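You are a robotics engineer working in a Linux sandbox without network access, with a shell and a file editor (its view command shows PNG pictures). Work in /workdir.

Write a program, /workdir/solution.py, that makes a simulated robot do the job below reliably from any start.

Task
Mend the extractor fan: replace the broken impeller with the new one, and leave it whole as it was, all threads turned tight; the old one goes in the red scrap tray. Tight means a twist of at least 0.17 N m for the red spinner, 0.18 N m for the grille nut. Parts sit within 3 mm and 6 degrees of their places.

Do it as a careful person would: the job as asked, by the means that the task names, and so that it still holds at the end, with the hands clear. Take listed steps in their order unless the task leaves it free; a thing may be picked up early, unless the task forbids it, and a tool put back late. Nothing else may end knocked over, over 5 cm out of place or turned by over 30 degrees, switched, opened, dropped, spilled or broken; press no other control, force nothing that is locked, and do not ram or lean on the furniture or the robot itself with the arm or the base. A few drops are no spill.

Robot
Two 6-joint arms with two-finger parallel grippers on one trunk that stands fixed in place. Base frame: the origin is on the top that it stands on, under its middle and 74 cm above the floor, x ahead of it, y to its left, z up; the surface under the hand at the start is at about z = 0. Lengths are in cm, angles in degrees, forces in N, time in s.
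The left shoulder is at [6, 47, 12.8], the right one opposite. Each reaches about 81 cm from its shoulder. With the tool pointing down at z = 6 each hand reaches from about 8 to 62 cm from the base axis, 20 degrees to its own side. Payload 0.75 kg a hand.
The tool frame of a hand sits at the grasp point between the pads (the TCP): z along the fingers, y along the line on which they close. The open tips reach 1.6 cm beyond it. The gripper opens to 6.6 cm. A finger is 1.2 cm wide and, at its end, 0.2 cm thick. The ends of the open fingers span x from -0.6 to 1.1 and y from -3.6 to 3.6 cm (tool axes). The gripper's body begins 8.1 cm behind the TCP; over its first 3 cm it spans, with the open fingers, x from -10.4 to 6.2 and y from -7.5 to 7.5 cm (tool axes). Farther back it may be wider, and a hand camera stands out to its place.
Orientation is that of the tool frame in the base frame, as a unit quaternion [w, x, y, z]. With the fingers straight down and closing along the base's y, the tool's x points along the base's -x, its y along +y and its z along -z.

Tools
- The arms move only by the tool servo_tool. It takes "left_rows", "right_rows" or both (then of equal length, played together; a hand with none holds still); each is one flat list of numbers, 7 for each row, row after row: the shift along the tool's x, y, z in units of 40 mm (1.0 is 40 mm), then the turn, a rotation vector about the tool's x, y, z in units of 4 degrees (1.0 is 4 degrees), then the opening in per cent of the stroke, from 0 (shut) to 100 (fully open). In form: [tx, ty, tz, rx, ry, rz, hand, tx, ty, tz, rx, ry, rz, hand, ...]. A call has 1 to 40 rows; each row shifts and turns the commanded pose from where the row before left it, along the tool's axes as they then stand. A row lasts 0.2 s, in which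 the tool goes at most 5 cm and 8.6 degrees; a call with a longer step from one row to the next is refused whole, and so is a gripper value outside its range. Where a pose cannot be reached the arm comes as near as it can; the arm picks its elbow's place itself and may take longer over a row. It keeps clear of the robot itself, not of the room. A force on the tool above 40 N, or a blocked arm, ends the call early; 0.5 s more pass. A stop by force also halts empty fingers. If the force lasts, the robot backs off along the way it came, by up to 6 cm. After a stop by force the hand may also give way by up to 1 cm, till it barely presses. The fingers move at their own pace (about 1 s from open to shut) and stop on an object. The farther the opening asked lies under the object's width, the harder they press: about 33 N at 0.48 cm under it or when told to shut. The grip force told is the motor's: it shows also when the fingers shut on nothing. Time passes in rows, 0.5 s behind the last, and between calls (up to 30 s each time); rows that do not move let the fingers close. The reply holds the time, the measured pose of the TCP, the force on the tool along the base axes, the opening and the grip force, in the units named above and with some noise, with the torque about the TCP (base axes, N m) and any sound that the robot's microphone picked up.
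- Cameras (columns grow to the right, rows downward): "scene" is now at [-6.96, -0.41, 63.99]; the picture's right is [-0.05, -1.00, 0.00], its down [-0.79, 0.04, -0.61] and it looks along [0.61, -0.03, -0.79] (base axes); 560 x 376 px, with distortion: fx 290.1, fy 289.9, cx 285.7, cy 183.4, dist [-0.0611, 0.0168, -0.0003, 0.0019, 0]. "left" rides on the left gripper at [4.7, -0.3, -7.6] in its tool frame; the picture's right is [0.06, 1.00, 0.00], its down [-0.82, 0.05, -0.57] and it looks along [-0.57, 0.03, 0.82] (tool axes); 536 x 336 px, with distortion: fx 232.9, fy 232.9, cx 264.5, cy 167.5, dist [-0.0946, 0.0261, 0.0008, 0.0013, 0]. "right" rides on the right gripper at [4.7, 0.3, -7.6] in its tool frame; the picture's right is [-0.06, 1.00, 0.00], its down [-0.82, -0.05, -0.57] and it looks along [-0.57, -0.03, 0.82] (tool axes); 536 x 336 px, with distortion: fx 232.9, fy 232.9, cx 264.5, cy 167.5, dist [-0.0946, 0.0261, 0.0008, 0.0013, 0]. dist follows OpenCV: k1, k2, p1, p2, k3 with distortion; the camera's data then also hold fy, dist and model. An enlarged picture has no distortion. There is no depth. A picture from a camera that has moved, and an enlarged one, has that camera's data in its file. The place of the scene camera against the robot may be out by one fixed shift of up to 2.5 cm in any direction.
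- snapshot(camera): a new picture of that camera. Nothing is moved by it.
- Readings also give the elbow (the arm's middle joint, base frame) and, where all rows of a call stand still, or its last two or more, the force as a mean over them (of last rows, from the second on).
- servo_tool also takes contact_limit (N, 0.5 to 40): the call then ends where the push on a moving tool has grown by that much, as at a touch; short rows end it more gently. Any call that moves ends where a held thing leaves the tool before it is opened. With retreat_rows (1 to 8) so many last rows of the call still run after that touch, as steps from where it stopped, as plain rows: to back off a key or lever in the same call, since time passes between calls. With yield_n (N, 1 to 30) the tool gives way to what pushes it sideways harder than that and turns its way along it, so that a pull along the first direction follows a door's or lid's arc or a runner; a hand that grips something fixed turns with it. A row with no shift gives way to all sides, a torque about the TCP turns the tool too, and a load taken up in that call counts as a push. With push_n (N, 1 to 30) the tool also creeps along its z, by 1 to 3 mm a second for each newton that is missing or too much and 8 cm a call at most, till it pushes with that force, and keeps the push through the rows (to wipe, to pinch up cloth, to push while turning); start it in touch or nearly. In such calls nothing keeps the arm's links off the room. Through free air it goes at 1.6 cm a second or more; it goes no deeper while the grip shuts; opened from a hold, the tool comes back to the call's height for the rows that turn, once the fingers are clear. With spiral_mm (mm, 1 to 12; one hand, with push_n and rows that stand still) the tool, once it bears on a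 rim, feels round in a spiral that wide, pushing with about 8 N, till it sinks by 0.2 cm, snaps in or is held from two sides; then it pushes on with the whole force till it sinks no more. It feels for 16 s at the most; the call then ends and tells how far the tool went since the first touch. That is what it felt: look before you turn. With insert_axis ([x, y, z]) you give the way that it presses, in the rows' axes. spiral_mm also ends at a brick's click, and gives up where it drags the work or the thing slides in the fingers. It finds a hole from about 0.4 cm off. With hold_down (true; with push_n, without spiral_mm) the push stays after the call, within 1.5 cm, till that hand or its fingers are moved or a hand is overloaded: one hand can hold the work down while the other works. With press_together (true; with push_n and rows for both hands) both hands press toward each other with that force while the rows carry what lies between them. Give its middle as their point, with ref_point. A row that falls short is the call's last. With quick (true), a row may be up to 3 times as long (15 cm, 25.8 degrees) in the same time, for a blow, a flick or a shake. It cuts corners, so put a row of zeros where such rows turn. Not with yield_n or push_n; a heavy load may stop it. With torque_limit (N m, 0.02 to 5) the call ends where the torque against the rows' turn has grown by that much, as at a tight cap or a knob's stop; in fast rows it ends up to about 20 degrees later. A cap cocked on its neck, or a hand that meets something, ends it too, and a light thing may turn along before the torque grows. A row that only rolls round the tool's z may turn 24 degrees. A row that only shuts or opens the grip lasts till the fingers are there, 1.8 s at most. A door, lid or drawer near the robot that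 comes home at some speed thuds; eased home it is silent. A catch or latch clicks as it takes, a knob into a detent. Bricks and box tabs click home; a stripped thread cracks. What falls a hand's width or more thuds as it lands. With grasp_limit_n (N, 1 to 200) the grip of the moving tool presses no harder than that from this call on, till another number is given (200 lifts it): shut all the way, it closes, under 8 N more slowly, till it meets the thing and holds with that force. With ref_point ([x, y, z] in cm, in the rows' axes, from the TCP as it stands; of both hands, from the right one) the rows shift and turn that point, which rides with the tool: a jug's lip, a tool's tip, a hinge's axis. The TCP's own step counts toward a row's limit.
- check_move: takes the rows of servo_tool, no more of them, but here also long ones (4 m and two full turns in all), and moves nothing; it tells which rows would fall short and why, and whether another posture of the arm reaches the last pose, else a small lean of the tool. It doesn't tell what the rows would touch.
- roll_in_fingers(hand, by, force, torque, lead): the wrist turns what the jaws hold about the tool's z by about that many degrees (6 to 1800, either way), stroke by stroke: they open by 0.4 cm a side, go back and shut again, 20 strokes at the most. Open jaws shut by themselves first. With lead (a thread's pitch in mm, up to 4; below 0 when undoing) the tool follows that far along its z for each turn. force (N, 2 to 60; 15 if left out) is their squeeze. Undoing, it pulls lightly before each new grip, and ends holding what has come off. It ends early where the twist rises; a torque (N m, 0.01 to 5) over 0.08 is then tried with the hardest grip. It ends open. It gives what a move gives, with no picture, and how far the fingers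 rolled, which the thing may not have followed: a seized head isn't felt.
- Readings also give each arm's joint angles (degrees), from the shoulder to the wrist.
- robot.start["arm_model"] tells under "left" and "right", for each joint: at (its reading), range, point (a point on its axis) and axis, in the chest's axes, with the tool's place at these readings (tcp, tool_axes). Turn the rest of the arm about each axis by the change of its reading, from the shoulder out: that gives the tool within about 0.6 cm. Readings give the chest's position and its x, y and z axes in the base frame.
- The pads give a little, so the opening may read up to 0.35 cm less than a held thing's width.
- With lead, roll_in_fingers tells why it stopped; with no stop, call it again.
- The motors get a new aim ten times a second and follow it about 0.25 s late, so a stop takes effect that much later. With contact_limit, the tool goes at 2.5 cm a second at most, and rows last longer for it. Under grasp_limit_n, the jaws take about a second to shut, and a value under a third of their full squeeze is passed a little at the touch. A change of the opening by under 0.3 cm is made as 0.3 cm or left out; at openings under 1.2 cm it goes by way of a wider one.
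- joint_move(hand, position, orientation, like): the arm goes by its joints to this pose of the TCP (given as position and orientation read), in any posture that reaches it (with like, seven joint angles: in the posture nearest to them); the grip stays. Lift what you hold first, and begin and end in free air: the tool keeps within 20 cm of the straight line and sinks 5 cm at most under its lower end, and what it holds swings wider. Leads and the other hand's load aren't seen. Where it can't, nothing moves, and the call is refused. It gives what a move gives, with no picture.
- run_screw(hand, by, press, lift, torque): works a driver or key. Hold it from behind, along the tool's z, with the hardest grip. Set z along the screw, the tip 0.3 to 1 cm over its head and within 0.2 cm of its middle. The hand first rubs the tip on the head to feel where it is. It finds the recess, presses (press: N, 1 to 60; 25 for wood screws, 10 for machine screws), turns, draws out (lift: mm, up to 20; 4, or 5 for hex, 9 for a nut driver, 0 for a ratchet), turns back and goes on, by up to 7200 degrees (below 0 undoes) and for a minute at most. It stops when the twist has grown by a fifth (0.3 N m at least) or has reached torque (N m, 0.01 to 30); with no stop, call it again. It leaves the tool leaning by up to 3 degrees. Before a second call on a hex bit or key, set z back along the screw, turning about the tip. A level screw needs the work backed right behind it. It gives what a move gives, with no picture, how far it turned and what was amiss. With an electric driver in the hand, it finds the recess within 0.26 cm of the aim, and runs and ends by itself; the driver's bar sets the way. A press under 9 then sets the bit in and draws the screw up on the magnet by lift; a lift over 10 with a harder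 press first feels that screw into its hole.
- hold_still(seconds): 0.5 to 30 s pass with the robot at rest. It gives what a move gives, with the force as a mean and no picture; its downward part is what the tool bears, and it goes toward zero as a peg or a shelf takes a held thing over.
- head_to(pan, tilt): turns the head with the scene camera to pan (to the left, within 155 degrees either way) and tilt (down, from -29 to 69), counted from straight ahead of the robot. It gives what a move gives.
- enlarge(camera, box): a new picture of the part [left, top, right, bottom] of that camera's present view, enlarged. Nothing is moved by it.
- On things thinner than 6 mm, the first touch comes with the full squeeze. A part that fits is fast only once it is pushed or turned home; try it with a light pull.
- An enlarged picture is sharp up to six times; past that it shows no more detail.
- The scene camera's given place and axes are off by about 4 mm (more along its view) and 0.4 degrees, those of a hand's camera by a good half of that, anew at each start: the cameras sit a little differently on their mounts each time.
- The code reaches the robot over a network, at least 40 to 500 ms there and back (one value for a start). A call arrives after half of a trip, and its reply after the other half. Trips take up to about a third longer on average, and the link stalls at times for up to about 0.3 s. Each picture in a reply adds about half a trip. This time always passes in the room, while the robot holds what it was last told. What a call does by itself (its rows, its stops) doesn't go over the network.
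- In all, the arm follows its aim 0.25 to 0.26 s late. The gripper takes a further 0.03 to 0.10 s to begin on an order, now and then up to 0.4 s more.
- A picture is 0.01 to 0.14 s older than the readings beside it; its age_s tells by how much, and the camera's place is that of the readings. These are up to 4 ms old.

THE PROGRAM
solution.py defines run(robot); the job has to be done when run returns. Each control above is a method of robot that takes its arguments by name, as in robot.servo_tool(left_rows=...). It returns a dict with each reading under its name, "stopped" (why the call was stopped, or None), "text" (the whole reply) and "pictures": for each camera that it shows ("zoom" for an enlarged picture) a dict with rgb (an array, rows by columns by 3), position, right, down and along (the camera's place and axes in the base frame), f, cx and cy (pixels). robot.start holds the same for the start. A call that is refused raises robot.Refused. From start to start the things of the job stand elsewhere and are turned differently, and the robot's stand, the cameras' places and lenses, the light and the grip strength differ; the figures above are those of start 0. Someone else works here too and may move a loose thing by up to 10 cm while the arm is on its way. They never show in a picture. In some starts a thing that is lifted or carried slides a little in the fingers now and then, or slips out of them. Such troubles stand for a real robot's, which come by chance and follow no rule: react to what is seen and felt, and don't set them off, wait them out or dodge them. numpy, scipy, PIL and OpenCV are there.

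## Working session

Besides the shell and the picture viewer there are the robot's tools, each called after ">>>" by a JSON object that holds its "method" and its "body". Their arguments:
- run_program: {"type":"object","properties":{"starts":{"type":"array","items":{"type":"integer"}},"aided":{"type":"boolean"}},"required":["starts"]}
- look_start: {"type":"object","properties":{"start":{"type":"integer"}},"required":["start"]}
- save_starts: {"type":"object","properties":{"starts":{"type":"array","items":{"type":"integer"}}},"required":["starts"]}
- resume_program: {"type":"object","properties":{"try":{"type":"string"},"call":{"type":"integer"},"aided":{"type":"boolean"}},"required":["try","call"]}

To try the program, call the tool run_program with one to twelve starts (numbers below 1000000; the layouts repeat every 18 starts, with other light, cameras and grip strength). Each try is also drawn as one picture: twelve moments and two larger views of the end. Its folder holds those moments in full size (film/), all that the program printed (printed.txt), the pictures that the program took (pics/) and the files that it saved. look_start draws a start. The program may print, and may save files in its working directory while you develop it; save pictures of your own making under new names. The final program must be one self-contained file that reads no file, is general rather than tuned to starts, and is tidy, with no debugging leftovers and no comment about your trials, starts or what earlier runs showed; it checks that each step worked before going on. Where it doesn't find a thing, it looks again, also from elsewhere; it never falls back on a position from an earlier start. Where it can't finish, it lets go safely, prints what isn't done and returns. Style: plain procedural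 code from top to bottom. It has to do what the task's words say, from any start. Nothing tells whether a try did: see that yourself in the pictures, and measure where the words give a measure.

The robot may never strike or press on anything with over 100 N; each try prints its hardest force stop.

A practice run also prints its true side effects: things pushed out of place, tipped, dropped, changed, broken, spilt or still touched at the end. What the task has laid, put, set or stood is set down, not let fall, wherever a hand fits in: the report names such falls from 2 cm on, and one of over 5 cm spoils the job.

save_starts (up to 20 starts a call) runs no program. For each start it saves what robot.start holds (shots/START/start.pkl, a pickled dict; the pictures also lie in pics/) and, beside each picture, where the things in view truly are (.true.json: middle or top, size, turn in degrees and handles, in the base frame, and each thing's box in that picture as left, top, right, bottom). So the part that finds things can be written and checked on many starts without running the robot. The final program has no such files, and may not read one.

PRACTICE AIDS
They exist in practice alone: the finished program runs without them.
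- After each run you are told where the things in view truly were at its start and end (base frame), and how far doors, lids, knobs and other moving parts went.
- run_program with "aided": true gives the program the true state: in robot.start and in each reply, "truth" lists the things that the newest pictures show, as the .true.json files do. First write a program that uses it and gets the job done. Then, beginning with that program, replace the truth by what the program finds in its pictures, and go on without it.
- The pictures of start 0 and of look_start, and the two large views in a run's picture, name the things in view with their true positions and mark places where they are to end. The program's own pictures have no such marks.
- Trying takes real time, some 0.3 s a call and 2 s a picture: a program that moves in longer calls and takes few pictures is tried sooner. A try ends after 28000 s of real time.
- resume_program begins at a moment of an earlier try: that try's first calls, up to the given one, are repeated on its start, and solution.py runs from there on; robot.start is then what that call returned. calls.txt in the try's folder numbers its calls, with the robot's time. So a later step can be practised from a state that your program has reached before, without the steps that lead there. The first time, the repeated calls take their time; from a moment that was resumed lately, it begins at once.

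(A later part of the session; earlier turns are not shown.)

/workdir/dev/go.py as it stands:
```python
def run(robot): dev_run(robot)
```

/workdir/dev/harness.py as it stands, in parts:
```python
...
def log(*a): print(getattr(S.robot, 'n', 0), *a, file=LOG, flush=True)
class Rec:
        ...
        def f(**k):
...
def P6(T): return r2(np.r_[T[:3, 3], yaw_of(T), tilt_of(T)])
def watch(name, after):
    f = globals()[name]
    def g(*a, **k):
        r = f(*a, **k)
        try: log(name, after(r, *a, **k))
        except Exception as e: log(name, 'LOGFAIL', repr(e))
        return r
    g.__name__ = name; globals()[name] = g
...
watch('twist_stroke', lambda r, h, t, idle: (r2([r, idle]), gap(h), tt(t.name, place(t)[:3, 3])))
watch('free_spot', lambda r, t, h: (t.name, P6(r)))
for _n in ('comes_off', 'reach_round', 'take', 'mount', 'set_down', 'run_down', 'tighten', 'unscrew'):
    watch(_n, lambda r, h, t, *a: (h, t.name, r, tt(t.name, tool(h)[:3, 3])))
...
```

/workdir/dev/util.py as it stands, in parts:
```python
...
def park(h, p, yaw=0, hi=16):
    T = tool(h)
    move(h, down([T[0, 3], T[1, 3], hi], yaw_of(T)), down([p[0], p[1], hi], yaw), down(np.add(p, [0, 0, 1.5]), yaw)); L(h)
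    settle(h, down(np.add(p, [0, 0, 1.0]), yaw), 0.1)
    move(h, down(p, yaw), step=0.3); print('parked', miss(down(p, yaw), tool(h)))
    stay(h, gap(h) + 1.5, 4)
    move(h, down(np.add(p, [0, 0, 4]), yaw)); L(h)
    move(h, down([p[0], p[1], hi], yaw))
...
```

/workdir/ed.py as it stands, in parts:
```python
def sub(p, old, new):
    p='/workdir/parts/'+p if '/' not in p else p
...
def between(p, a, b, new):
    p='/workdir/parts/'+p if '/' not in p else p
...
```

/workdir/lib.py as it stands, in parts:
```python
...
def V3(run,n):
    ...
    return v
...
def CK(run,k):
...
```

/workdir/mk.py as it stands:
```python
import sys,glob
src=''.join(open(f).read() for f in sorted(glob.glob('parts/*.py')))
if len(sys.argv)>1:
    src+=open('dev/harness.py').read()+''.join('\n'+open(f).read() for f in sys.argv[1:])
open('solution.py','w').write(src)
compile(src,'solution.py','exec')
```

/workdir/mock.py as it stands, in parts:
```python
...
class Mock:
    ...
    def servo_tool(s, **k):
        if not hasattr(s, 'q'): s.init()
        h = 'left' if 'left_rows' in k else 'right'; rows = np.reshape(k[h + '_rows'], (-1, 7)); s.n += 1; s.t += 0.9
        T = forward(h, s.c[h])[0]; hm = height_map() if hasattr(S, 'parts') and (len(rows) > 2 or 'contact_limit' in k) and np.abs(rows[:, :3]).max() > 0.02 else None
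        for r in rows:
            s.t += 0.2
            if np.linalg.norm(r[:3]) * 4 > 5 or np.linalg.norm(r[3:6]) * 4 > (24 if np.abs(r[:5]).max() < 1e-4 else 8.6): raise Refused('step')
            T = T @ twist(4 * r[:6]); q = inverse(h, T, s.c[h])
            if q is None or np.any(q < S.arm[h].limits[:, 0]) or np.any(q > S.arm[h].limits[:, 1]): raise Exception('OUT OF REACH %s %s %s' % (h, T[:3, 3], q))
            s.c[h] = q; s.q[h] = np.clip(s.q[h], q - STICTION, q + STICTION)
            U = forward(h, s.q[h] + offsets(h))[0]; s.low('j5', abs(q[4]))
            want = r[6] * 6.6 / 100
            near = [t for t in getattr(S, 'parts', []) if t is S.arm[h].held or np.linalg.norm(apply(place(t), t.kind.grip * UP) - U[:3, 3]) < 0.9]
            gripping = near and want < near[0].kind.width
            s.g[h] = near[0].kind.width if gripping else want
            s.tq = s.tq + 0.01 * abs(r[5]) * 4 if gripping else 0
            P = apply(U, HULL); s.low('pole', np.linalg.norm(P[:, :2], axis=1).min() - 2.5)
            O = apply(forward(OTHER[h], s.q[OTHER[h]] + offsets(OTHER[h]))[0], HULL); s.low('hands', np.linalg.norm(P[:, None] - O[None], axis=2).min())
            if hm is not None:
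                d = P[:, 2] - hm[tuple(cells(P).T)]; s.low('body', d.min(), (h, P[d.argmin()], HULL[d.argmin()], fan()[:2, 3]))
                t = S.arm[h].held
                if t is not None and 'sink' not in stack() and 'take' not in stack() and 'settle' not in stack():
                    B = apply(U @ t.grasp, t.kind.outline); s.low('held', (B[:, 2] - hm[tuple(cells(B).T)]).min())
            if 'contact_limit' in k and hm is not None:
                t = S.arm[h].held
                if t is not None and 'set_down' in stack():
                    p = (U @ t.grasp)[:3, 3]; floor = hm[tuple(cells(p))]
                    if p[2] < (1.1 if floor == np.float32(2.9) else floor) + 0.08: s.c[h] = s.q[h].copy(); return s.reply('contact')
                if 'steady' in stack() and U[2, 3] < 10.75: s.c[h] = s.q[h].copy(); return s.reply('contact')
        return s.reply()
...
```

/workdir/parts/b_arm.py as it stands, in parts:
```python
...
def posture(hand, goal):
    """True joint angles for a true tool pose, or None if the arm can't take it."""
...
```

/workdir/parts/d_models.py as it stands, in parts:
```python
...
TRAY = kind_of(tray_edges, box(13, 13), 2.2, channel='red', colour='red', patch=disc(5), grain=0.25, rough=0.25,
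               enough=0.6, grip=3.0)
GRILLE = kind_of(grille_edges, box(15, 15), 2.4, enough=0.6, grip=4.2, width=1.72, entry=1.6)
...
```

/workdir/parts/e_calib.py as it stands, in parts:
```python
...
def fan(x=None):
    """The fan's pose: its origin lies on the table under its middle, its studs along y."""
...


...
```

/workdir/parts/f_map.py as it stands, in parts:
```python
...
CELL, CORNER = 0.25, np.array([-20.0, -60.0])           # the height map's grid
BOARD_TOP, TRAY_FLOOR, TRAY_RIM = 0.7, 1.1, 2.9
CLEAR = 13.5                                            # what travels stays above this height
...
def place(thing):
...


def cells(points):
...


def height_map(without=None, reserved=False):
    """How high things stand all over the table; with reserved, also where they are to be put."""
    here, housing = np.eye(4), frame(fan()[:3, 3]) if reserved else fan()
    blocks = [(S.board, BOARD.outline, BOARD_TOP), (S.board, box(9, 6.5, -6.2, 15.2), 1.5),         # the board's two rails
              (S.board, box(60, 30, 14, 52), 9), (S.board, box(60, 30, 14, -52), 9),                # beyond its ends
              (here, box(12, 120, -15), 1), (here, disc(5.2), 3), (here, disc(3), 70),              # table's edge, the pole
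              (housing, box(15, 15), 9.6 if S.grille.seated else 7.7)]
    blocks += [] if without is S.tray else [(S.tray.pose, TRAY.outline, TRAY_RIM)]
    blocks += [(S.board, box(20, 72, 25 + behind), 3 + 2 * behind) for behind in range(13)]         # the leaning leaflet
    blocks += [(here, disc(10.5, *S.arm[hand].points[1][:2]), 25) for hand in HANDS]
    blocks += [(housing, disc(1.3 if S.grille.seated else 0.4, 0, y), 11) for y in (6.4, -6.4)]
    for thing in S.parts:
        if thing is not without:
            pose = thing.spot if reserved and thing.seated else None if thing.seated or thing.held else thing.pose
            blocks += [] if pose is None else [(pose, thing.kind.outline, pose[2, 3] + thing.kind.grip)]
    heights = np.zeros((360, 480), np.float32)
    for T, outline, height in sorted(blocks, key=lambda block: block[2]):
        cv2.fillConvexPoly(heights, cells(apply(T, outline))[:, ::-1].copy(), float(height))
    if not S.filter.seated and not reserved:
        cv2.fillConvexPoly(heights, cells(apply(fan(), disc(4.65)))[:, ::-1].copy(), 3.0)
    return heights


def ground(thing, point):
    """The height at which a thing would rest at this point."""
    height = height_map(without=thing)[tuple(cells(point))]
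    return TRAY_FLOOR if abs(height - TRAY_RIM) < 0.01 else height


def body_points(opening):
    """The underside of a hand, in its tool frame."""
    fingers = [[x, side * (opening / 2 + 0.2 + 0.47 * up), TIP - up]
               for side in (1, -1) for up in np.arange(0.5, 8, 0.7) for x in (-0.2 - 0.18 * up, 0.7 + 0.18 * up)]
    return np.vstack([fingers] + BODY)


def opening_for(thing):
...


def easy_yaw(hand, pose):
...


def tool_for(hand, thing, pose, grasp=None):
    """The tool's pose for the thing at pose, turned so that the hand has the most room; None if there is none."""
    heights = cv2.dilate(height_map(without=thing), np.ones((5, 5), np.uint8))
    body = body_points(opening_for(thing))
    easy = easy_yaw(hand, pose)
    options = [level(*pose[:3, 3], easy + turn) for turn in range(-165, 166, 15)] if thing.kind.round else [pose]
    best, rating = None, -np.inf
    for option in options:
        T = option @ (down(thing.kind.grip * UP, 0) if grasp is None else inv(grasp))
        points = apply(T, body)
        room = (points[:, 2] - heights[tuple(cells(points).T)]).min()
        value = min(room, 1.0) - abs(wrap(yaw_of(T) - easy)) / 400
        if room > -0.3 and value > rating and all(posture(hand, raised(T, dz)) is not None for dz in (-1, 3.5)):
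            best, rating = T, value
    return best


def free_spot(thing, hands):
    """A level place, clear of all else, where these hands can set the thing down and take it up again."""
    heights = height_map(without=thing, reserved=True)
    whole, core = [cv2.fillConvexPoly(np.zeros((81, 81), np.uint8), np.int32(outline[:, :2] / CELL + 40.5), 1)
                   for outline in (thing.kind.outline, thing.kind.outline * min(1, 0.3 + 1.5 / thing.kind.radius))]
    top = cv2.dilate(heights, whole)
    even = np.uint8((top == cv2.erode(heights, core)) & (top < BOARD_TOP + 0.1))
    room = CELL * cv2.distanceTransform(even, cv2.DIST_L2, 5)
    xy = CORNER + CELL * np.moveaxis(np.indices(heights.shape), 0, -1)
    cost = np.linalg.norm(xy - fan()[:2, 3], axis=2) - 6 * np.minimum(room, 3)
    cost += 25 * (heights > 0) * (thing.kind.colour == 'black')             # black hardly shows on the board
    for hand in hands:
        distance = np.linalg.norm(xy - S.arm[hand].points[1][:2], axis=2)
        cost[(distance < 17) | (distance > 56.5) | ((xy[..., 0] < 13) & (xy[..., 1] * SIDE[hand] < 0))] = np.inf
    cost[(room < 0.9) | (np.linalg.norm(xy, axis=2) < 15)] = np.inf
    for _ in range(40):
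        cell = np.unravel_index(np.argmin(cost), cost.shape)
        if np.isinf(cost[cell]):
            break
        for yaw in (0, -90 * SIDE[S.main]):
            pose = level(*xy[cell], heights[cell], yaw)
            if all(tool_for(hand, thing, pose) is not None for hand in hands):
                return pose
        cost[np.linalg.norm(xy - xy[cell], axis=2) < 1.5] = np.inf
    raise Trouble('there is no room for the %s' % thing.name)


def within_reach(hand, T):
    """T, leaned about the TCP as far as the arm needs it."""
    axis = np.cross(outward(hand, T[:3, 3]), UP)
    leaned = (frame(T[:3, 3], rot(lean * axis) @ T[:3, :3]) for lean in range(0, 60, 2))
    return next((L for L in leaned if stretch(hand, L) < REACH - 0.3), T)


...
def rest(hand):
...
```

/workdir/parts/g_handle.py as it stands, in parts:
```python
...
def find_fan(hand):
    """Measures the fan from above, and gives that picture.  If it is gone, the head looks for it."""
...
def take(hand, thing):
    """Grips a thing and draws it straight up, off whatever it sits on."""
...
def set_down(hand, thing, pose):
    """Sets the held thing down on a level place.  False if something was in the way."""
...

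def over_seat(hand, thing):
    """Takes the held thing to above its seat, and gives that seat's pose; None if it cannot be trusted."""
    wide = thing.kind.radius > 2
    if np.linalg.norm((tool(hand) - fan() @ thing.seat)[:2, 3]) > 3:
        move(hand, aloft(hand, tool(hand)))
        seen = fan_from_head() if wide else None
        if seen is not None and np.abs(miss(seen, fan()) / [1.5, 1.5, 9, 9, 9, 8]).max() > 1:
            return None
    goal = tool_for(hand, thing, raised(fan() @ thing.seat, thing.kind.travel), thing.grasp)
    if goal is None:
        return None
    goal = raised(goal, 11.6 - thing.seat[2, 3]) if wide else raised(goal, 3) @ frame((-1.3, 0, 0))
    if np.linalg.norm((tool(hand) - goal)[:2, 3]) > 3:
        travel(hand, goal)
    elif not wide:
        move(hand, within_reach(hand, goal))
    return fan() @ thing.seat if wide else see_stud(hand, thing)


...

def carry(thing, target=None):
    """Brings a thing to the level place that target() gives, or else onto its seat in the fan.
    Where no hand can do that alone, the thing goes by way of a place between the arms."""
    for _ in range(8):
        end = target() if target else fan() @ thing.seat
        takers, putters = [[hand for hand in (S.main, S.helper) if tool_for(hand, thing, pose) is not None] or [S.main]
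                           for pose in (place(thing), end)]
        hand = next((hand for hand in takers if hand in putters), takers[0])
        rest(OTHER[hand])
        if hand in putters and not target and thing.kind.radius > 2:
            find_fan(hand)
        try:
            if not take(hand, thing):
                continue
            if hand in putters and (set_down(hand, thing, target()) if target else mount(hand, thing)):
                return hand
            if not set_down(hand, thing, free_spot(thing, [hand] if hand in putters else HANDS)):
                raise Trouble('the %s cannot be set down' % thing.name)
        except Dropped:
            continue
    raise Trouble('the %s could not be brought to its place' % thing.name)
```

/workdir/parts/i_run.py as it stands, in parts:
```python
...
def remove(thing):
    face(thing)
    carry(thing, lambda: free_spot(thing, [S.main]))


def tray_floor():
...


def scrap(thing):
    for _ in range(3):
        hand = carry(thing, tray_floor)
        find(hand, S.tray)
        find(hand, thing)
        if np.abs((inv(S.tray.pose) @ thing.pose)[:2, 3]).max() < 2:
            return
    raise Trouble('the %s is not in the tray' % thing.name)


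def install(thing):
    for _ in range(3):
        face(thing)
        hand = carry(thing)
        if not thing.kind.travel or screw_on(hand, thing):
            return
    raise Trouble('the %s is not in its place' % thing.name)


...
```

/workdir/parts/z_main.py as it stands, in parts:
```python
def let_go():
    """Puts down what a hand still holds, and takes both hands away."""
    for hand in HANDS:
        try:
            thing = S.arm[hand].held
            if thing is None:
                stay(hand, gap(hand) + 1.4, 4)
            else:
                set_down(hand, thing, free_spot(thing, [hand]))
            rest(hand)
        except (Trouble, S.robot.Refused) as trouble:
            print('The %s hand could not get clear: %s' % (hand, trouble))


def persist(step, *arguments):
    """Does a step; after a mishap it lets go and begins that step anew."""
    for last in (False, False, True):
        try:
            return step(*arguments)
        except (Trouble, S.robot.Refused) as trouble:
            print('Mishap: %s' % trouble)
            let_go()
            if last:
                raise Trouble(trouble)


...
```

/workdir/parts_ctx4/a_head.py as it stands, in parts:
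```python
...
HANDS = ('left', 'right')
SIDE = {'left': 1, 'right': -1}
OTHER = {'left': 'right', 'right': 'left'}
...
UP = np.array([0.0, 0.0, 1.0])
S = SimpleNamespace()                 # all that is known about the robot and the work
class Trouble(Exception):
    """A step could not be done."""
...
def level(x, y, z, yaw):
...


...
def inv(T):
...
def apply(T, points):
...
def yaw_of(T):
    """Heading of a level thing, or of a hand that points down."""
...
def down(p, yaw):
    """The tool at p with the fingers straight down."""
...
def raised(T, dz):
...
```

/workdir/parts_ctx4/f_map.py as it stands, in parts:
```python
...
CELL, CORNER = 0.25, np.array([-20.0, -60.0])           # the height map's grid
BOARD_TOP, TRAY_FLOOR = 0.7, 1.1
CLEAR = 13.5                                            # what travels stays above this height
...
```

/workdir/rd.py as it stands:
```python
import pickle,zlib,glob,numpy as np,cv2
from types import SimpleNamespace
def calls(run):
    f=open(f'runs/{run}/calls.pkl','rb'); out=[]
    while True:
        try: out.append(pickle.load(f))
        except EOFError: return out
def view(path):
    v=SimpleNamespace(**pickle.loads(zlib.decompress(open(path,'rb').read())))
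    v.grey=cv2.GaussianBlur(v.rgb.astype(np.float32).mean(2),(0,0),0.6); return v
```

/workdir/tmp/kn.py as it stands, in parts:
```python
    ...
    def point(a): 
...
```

View /workdir/tmp/a.png

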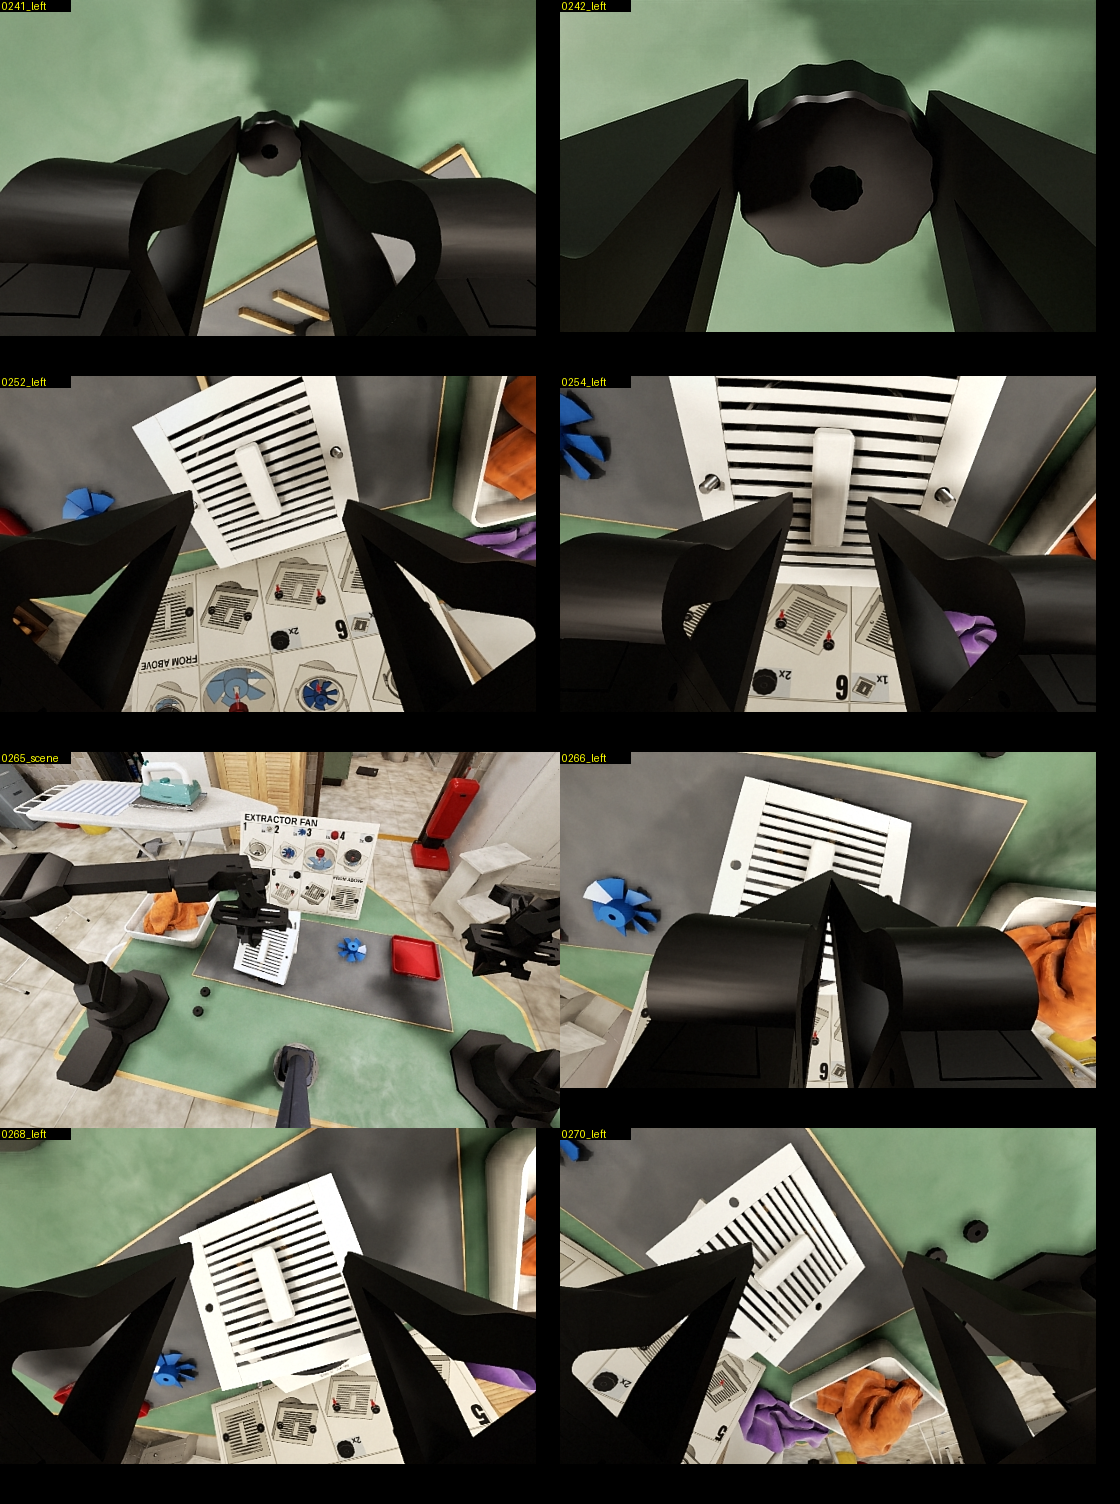

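```bash
cd /workdir && python3 st.py 022_start3 4 4 | cut -c1-1500 | head -12; cat > tmp/s3.py <<'EOF'
from lib import *
CK('022_start3',4)
print(fan()[:2,3], yaw_of(fan()), [(t.name, t.seated, None if t.pose is None else t.pose[:3,3].round(1)) for t in S.parts])
import glob
fs=sorted(glob.glob('runs/022_start3/views/*.pkz'))
for l in open('runs/022_start3/log.txt'):
    if 'set_down' in l and 'False' in l: n=int(l.split()[0]); print(l); break
v=V3('022_start3',max(int(f.split('/')[-1][:4]) for f in fs if int(f.split('/')[-1][:4])<=n))
print(fan()[:2,3], yaw_of(fan()))
t=S.spinner
t.seated=False; t.held=True
pose=free_spot(t,['left']); print(pose[:3,3])
heights = cv2.dilate(height_map(without=t), np.ones((5, 5), np.uint8)); body = body_points(opening_for(t)); easy=easy_yaw('left',pose)
for turn in range(-165,166,15):
    T=level(*pose[:3,3],easy+turn)@down(t.kind.grip*UP,0); p=apply(T,body); r=p[:,2]-heights[tuple(cells(p).T)]
    print(turn, r.min().round(2), body[r.argmin()], p[r.argmin()], heights[tuple(cells(p[r.argmin()]))], [posture('left',raised(T,dz)) is not None for dz in (-1,3.5)])
EOF
PYTHONPATH=. python3 tmp/s3.py
```

```text
292 ===== 4 remove spinner
 spot(30.5,27.25) 303:knob(0.16/0.0) 309:knob(0.14/0.03) 319:knob(0.15/0.05) 327:knob(0.24/0.14) 334:trac(0.75|-0.07,0.07,2.72) 334:knob(0.38/0.22) 340:trac(0.7|-0.07,0.05,8.58) 340:knob(0.49/0.3) 347:TAKE T(27.8,14.8 z9.0 y65 t0)
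 spot(26.0,27.0) 347:SET_DOWN-FAIL T(27.8,14.8 z9.0 y65 t0)
 spot(26.0,27.0) 347:SET_DOWN-FAIL T(27.8,14.8 z9.0 y65 t0)
 347:LETGO[<run_path>.Trouble: the spinner cannot be set down]
 spot(26.0,27.0) 348:SET_DOWN-FAIL T(27.8,14.8 z9.0 y65 t0)
 spot(26.0,27.0) 352:spy(2.5,NO 27.45,15.13,6.63) T(25.8,16.1 z20.1 y-60 t0) 352:spy(14,NO 27.45,15.13,6.63) T(25.8,16.1 z20.1 y-60 t0) 354:spy(2.5,NO 27.45,15.13,6.63) T(25.9,12.2 z23.2 y20 t0) 354:spy(14,NO 27.45,15.13,6.63) T(25.9,12.2 z23.2 y20 t0) 356:spy(2.5,NO 27.45,15.13,6.63) T(29.2,17.7 z23.4 y-139 t1) 356:spy(14,NO 27.45,15.13,6.63) T(29.2,17.7 z23.4 y-139 t1) 358:spy(2.5,NO 27.45,15.13,6.63) T(23.0,17.3 z30.0 y-60 t1) 358:spy(14,NO 27.45,15.13,6.63) T(23.0,17.3 z30.0 y-60 t1) 363:spy(17,NO 27.45,15.13,6.63) T(24.2,45.7 z28.1 y-34 t1) 366:spy(17,NO 27.45,15.13,6.63) T(24.2,45.7 z28.1 y-34 t1) 369:spy(17,NO 27.45,15.13,6.63) T(24.2,45.7 z28.1 y-34 t1) 372:spy(17,NO 27.45,15.13,6.63) T(24.2,45.7 z28.1 y-34 t1) 375:spy(17,NO 27.45,15.13,6.63) T(24.2,45.7 z28.1 y-34 t1) 378:spy(17,NO 27.45,15.13,6.63) T(24.2,45.7 z28.1 y-34 t1) 381:spy(17,NO 27.45,15.13,6.63) T(24.2,45.7 z28.1 y-34 t1) 384:spy(17,NO 27.45,15.13,6.63) T(24.2,45.7 z28.1 y-34 t1) 387:spy(17,NO 27.45,15.13,6.63) T(24.2,45.7 z28.1 y-34 t1) 387:LETGO[<run_path>.Trouble: the spinner is not to be found]
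 spot(26.0,27.0) 388:SET_DOWN-FAIL T(24.2,45.7 z28.1 y-34 t1)
 spot(26.0,27.0) 393:spy(2.5,NO 27.45,15.13,6.63) T(25.9,16.0 z20.3 y-59 t0) 393:spy(14,NO 27.45,15.13,6.63) T(25.9,16.0 z20.3 y-59 t0) 395:spy(2.5,NO 27.45,15.13,6.63) T(25.9,12.2 z23.3 y20 t0) 395:spy(14,NO 27.45,15.13,6.63) T(25.9,12.2 z23.3 y20 t0) 397:spy(2.5,NO 27.45,15.13,6.63) T(29.0,17.7 z23.2 y-139 t1) 397:spy(14,NO 27.45,15.13,6.63) T(29.0,17.7 z23.2 y-139 t1) 399:spy(2.5,NO 27.45,15.13,6.63) T(23.0,17.3 z29.8 y-59 t1) 399:spy(14,NO 27.45,15.13,6.63) T(23.0,17.3 z29.8 y-59 t1) 404:spy(17,NO 27.45,15.13,6.63) T(24.2,45.6 z28.1 y-33 t1) 407:spy(17,NO 27.45,15.13,6.63) T(24.2,45.6 z28.1 y-33 t1) 410:spy(17,NO 27.45,15.13,6.63) T(24.2,45.6 z28.1 y-33 t1) 413:spy(17,NO 27.45,15.13,6.63) T(24.2,45.6 z28.1 y-33 t1) 416:spy(17,NO 27.45,15.13,6.63) T(24.2,45.6 z28.0 y-33 t1) 419:spy(17,NO 27.45,15.13,6.63) T(24.2,45.7 z28.0 y-33 t1) 422:spy(17,NO 27.45,15.13,6.63) T(24.2,45.7 z28.0 y-33 t1) 425:spy(17,NO 27.45,15.13,6.63) T(24.2,45.7 z28.0 y-33 t1) 428:spy(17,NO 27.45,15.13,6.63) T(24.2,45.7 z28.0 y-33 t1) 428:LETGO[<run_path>.Trouble: the spinner is not to be found]
 spot(26.0,27.0) 429:SET_DOWN-FAIL T(24.2,45.7 z28.0 y-33 t1)
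 432 Traceback (most recent call last):Traceback (most recent call last):
  File "/workdir/tmp/s3.py", line 1, in <module>
    from lib import *
  File "/workdir/lib.py", line 2, in <module>
    exec(''.join(open(f).read() for f in sorted(glob.glob('/workdir/parts/*.py'))))
    ~~~~^^^^^^^^^^^^^^^^^^^^^^^^^^^^^^^^^^^^^^^^^^^^^^^^^^^^^^^^^^^^^^^^^^^^^^^^^^^
  File "<string>", line 4, in <module>
ModuleNotFoundError: No module named 'cv2'
```

```bash
cd /workdir && cat > tmp/e1.py <<'EOF'
from ed import *
sub('f_map.py','def height_map(without=None, reserved=False):','def height_map(without=(), reserved=False):')
sub('f_map.py',"blocks += [] if without is S.tray else [(S.tray.pose, TRAY.outline, TRAY_RIM)]","blocks += [] if S.tray in without else [(S.tray.pose, TRAY.outline, TRAY_RIM)]")
sub('f_map.py',"        if thing is not without:\n","        if thing not in without:\n")
sub('f_map.py',"height = height_map(without=thing)[tuple(cells(point))]","height = height_map(S.parts + [thing])[tuple(cells(point))]")
sub('f_map.py',"def tool_for(hand, thing, pose, grasp=None):","def tool_for(hand, thing, pose, grasp=None, least=-0.3):")
sub('f_map.py',"cv2.dilate(height_map(without=thing), np.ones((5, 5), np.uint8))","cv2.dilate(height_map([thing]), np.ones((5, 5), np.uint8))")
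sub('f_map.py',"if room > -0.3 and value","if room > least and value")
between('f_map.py','def free_spot(thing, hands):','def within_reach','''def free_spots(thing, hands):
    """Level places, clear of all else, where these hands can set the thing down and take it up again; the best first."""
    heights = height_map([thing], reserved=True)
    whole, core = [cv2.fillConvexPoly(np.zeros((81, 81), np.uint8), np.int32(outline[:, :2] / CELL + 40.5), 1)
                   for outline in (thing.kind.outline, thing.kind.outline * min(1, 0.3 + 1.5 / thing.kind.radius))]
    top = cv2.dilate(heights, whole)
    even = np.uint8((top == cv2.erode(heights, core)) & (top < BOARD_TOP + 0.1))
    room = CELL * cv2.distanceTransform(even, cv2.DIST_L2, 5)
    xy = CORNER + CELL * np.moveaxis(np.indices(heights.shape), 0, -1)
    from_fan = np.linalg.norm(xy - fan()[:2, 3], axis=2)
    cost = from_fan + 6 * np.maximum(0, 17 - from_fan) - 6 * np.minimum(room, 3)
    cost += 25 * (heights > 0) * (thing.kind.colour == 'black')             # black hardly shows on the board
    for hand in hands:
        distance = np.linalg.norm(xy - S.arm[hand].points[1][:2], axis=2)
        cost[(distance < 17) | (distance > 56.5) | ((xy[..., 0] < 13) & (xy[..., 1] * SIDE[hand] < 0))] = np.inf
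    cost[(room < 0.9) | (np.linalg.norm(xy, axis=2) < 15)] = np.inf
    for _ in range(60):
        cell = np.unravel_index(np.argmin(cost), cost.shape)
        if np.isinf(cost[cell]):
            break
        poses = [level(*xy[cell], heights[cell], yaw) for yaw in (0, -90 * SIDE[S.main])]
        yield from [pose for pose in poses if all(tool_for(hand, thing, pose, least=0) is not None for hand in hands)][:1]
        cost[np.linalg.norm(xy - xy[cell], axis=2) < 1.5] = np.inf
    raise Trouble('there is no room for the %s' % thing.name)


def free_spot(thing, hands):
    return next(free_spots(thing, hands))


''')
sub('g_handle.py','''def over_seat(hand, thing):''','''def park(hand, thing, hands):
    """Sets the held thing down on the first free place that takes it."""
    for pose in free_spots(thing, hands):
        if set_down(hand, thing, pose):
            return


def over_seat(hand, thing):''')
between('g_handle.py','def carry(thing, target=None):',None,'') if False else None
s=open('parts/g_handle.py').read()
a=s.index('def carry(thing, target=None):')
s=s[:a]+'''def carry(thing, target, put):
    """Takes a thing and has put(hand) leave it at the pose that target() gives.
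    Where no hand can do that alone, the thing goes by way of a place between the arms."""
    for _ in range(8):
        takers, putters = [[hand for hand in (S.main, S.helper) if tool_for(hand, thing, pose) is not None] or [S.main]
                           for pose in (place(thing), target())]
        hand = next((hand for hand in takers if hand in putters), takers[0])
        rest(OTHER[hand])
        if hand in putters and put is mount and thing.kind.radius > 2:
            find_fan(hand)
        try:
            if not take(hand, thing):
                continue
            if hand in putters and put(hand, thing):
                return hand
            park(hand, thing, [hand] if hand in putters else HANDS)
        except Dropped:
            continue
    raise Trouble('the %s could not be brought to its place' % thing.name)
'''
open('parts/g_handle.py','w').write(s)
sub('g_handle.py','''    for pose in free_spots(thing, hands):
        if set_down(hand, thing, pose):
            return
''','''    return any(set_down(hand, thing, pose) for pose in free_spots(thing, hands or [hand]))
''')
sub('g_handle.py','def park(hand, thing, hands):','def park(hand, thing, hands=None):')
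sub('i_run.py',"carry(thing, lambda: free_spot(thing, [S.main]))","carry(thing, lambda: free_spot(thing, [S.main]), park)")
sub('i_run.py',"hand = carry(thing, tray_floor)","hand = carry(thing, tray_floor, lambda hand, held: set_down(hand, held, tray_floor()))")
sub('i_run.py',"hand = carry(thing)\n","hand = carry(thing, lambda: fan() @ thing.seat, mount)\n")
sub('z_main.py',"set_down(hand, thing, free_spot(thing, [hand]))","park(hand, thing)")
sub('z_main.py',"            if last:\n","            if last or any(S.arm[hand].held for hand in HANDS):\n")
EOF
python3 tmp/e1.py; cat ed.py; cat mock_more.py; grep -n "SimpleNamespace" parts/*.py | head -20
```

```text
def sub(p, old, new):
    p='/workdir/parts/'+p if '/' not in p else p
    s=open(p).read(); assert s.count(old)==1, (p, old[:60], s.count(old)); open(p,'w').write(s.replace(old,new))
def between(p, a, b, new):
    p='/workdir/parts/'+p if '/' not in p else p
    s=open(p).read(); i=s.index(a); j=s.index(b,i+1) if b else len(s); open(p,'w').write(s[:i]+new+s[j:])
if os.environ.get('TR'):
    def _w(name):
        f=globals()[name]
        def g(*a,**k):
            r=f(*a,**k); print(name,[getattr(x,'name',x) for x in a if not isinstance(x,np.ndarray)], r if not isinstance(r,np.ndarray) else r[:3,3]); return r
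        globals()[name]=g
    for _n in os.environ['TR'].split(','): _w(_n)
parts/a_head.py:2:from types import SimpleNamespace
parts/a_head.py:21:S = SimpleNamespace()                 # all that is known about the robot and the work
parts/b_arm.py:93:        S.arm[hand] = SimpleNamespace(axes=axes, points=points, zero=np.array(model['at'])[JOINTS], tool=T,
parts/c_vision.py:24:    view = SimpleNamespace(camera=camera, rgb=picture['rgb'], dist=picture.get('dist'), read=read_pose(picture),
parts/c_vision.py:163:            return SimpleNamespace(M=first, pose=pose, share=0.0, seen=0.0)
parts/c_vision.py:175:    return SimpleNamespace(M=M, pose=view.pose @ M, share=good.mean(), seen=seen.mean(), information=information,
parts/d_models.py:116:    return SimpleNamespace(edges=edges, outline=outline, height=height, **{**traits, **more})
parts/e_calib.py:43:    view = SimpleNamespace(**{**vars(views[-1]), 'pose': lens(hand), 'images': {}})
parts/i_run.py:7:    return SimpleNamespace(name=name, kind=kind, seat=seat, pose=pose, seated=pose is None, held=False, tight=True,
```

```bash
cd /workdir && cat > tmp/e2.py <<'EOF'
from ed import *
sub('f_map.py','''def height_map(without=(), reserved=False):
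    """How high things stand all over the table; with reserved, also where they are to be put."""''','''def besides(thing):
    return [other for other in S.parts + [S.tray] if other is not thing]


def height_map(things, reserved=False):
    """How high the furniture, the fan and these things stand; with reserved, also where they are to be put."""''')
sub('f_map.py',"    blocks += [] if S.tray in without else [(S.tray.pose, TRAY.outline, TRAY_RIM)]\n","")
between('f_map.py',"    for thing in S.parts:\n","    heights = np.zeros",'''    for thing in things:
        pose = thing.spot if reserved and thing.seated else None if thing.seated or thing.held else thing.pose
        blocks += [] if pose is None else [(pose, thing.kind.outline, pose[2, 3] + thing.kind.grip)]
''')
between('f_map.py','def ground(thing, point):','def body_points','''def ground(thing, point):
    """The height at which a thing would rest at this point."""
    in_tray = thing is not S.tray and np.abs(apply(inv(S.tray.pose), point)[:2]).max() < 6
    return TRAY_FLOOR if in_tray else height_map([])[tuple(cells(point))]


''')
sub('f_map.py',"height_map([thing]), np.ones","height_map(besides(thing)), np.ones")
sub('f_map.py',"height_map([thing], reserved=True)","height_map(besides(thing), reserved=True)")
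sub('f_map.py',"BOARD_TOP, TRAY_FLOOR, TRAY_RIM = 0.7, 1.1, 2.9","BOARD_TOP, TRAY_FLOOR = 0.7, 1.1")
sub('d_models.py',"enough=0.6, grip=3.0)","enough=0.6, grip=2.2)")
sub('/workdir/mock.py',"hm = height_map() if","hm = height_map(besides(None)) if")
sub('/workdir/mock.py',"floor == np.float32(2.9)","abs(floor - 2.9) < 0.01")
sub('/workdir/dev/harness.py',"watch('free_spot', lambda r, t, h: (t.name, P6(r)))","watch('free_spot', lambda r, t, h: (t.name, P6(r)))\nwatch('ground', lambda r, t, p: '') if 0 else 0")
EOF
python3 tmp/e2.py; grep -n "TRAY_RIM\|height_map" parts/*.py; OMP_NUM_THREADS=1 timeout 560 python3 mock.py | cut -c1-230
```

```text
parts/f_map.py:24:def height_map(things, reserved=False):
parts/f_map.py:48:    return TRAY_FLOOR if in_tray else height_map([])[tuple(cells(point))]
parts/f_map.py:68:    heights = cv2.dilate(height_map(besides(thing)), np.ones((5, 5), np.uint8))
parts/f_map.py:85:    heights = height_map(besides(thing), reserved=True)
0 ok calls 709 t 1618 pole=3.9 hands=3.7 j5=52.2 body=3.2 held=0.1(dip<hover<mount<carry<install)
1 ok calls 670 t 1553 pole=4.2 hands=3.7 j5=41.8 body=2.7 held=0.2(dip<hover<mount<carry<install)
2 ok calls 708 t 1618 pole=4.6 hands=3.7 j5=39.9 body=0.7 held=0.1(dip<hover<mount<carry<install)
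3 ok calls 709 t 1622 j5=46.3 pole=4.7 hands=3.7 body=0.8 held=0.2(dip<hover<mount<carry<install)
4 ok calls 710 t 1620 pole=3.8 hands=3.7 j5=52.1 body=3.2 held=0.2(dip<hover<mount<carry<install)
5 ok calls 710 t 1624 j5=41.3 pole=6.3 hands=3.7 body=1.5 held=0.1(dip<hover<mount<carry<install)
6 ok calls 709 t 1620 j5=41.5 pole=5.5 hands=3.7 body=3.2 held=0.1(dip<hover<mount<carry<install)
7 ok calls 709 t 1632 j5=44.4 pole=5.0 hands=3.7 body=-1.8(travel<reach_round<take<carry<install('left', array([10.9, 37.8, 23.2]), array([ 6.2,  2.3, -6.8]), array([26.4,  9.6]))) held=0.1(dip<hover<mount<carry<install)
8 ok calls 709 t 1625 pole=5.2 hands=3.7 j5=48.2 body=3.2 held=0.1(dip<hover<mount<carry<install)
9 ok calls 675 t 1555 pole=3.9 hands=3.7 j5=41.1 body=-1.8(travel<reach_round<take<carry<install('left', array([10.9, 37.8, 23.2]), array([ 6.2,  2.3, -6.8]), array([20.4,  3.3]))) held=0.1(dip<hover<mount<carry<install)
10 ok calls 709 t 1620 j5=44.0 pole=5.4 hands=3.7 body=2.8 held=0.1(dip<hover<mount<carry<install)
11 ok calls 709 t 1627 pole=5.2 hands=3.7 j5=44.1 body=2.8 held=0.1(dip<hover<mount<carry<install)
12 ok calls 709 t 1614 pole=3.6 hands=3.7 j5=48.4 body=2.7 held=0.1(dip<hover<mount<carry<install)
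13 ok calls 674 t 1549 pole=3.7 hands=3.7 j5=40.8 body=-1.1(travel<reach_round<take<carry<install('left', array([ 2. , 37.3, 23.9]), array([ 3. ,  7.5, -8. ]), array([21.5,  3.1]))) held=0.1(dip<hover<mount<carry<install)
14 ok calls 673 t 1543 pole=3.1 hands=3.7 j5=41.3 body=-1.1(travel<reach_round<take<carry<install('left', array([ 2.5, 37.1, 23.9]), array([ 3. ,  7.5, -8. ]), array([22.5,  0.6]))) held=0.1(dip<hover<mount<carry<install)
15 ok calls 674 t 1546 pole=4.3 hands=3.7 j5=42.4 body=-1.1(travel<reach_round<take<carry<install('left', array([ 2.1, 37.4, 23.9]), array([ 3. ,  7.5, -8. ]), array([22.2,  6.5]))) held=0.2(dip<hover<mount<carry<install)
16 ok calls 697 t 1601 pole=7.8 hands=3.7 j5=40.2 body=-2.1(travel<reach_round<take<carry<install('left', array([ 3.7, 36.9, 22.9]), array([ 6.2,  1.5, -6.8]), array([30.1, 17.7]))) held=0.1(dip<hover<mount<carry<install)
17 ok calls 710 t 1624 j5=47.5 pole=4.7 hands=3.7 body=-0.6(travel<reach_round<take<carry<install('left', array([ 6.9, 36.4, 24.4]), array([ 3. ,  7.5, -8. ]), array([29.1, 11.6]))) held=0.1(dip<hover<mount<carry<install)
```

```bash
cd /workdir && python3 mk.py dev/go.py
```

```text
(no output)
```

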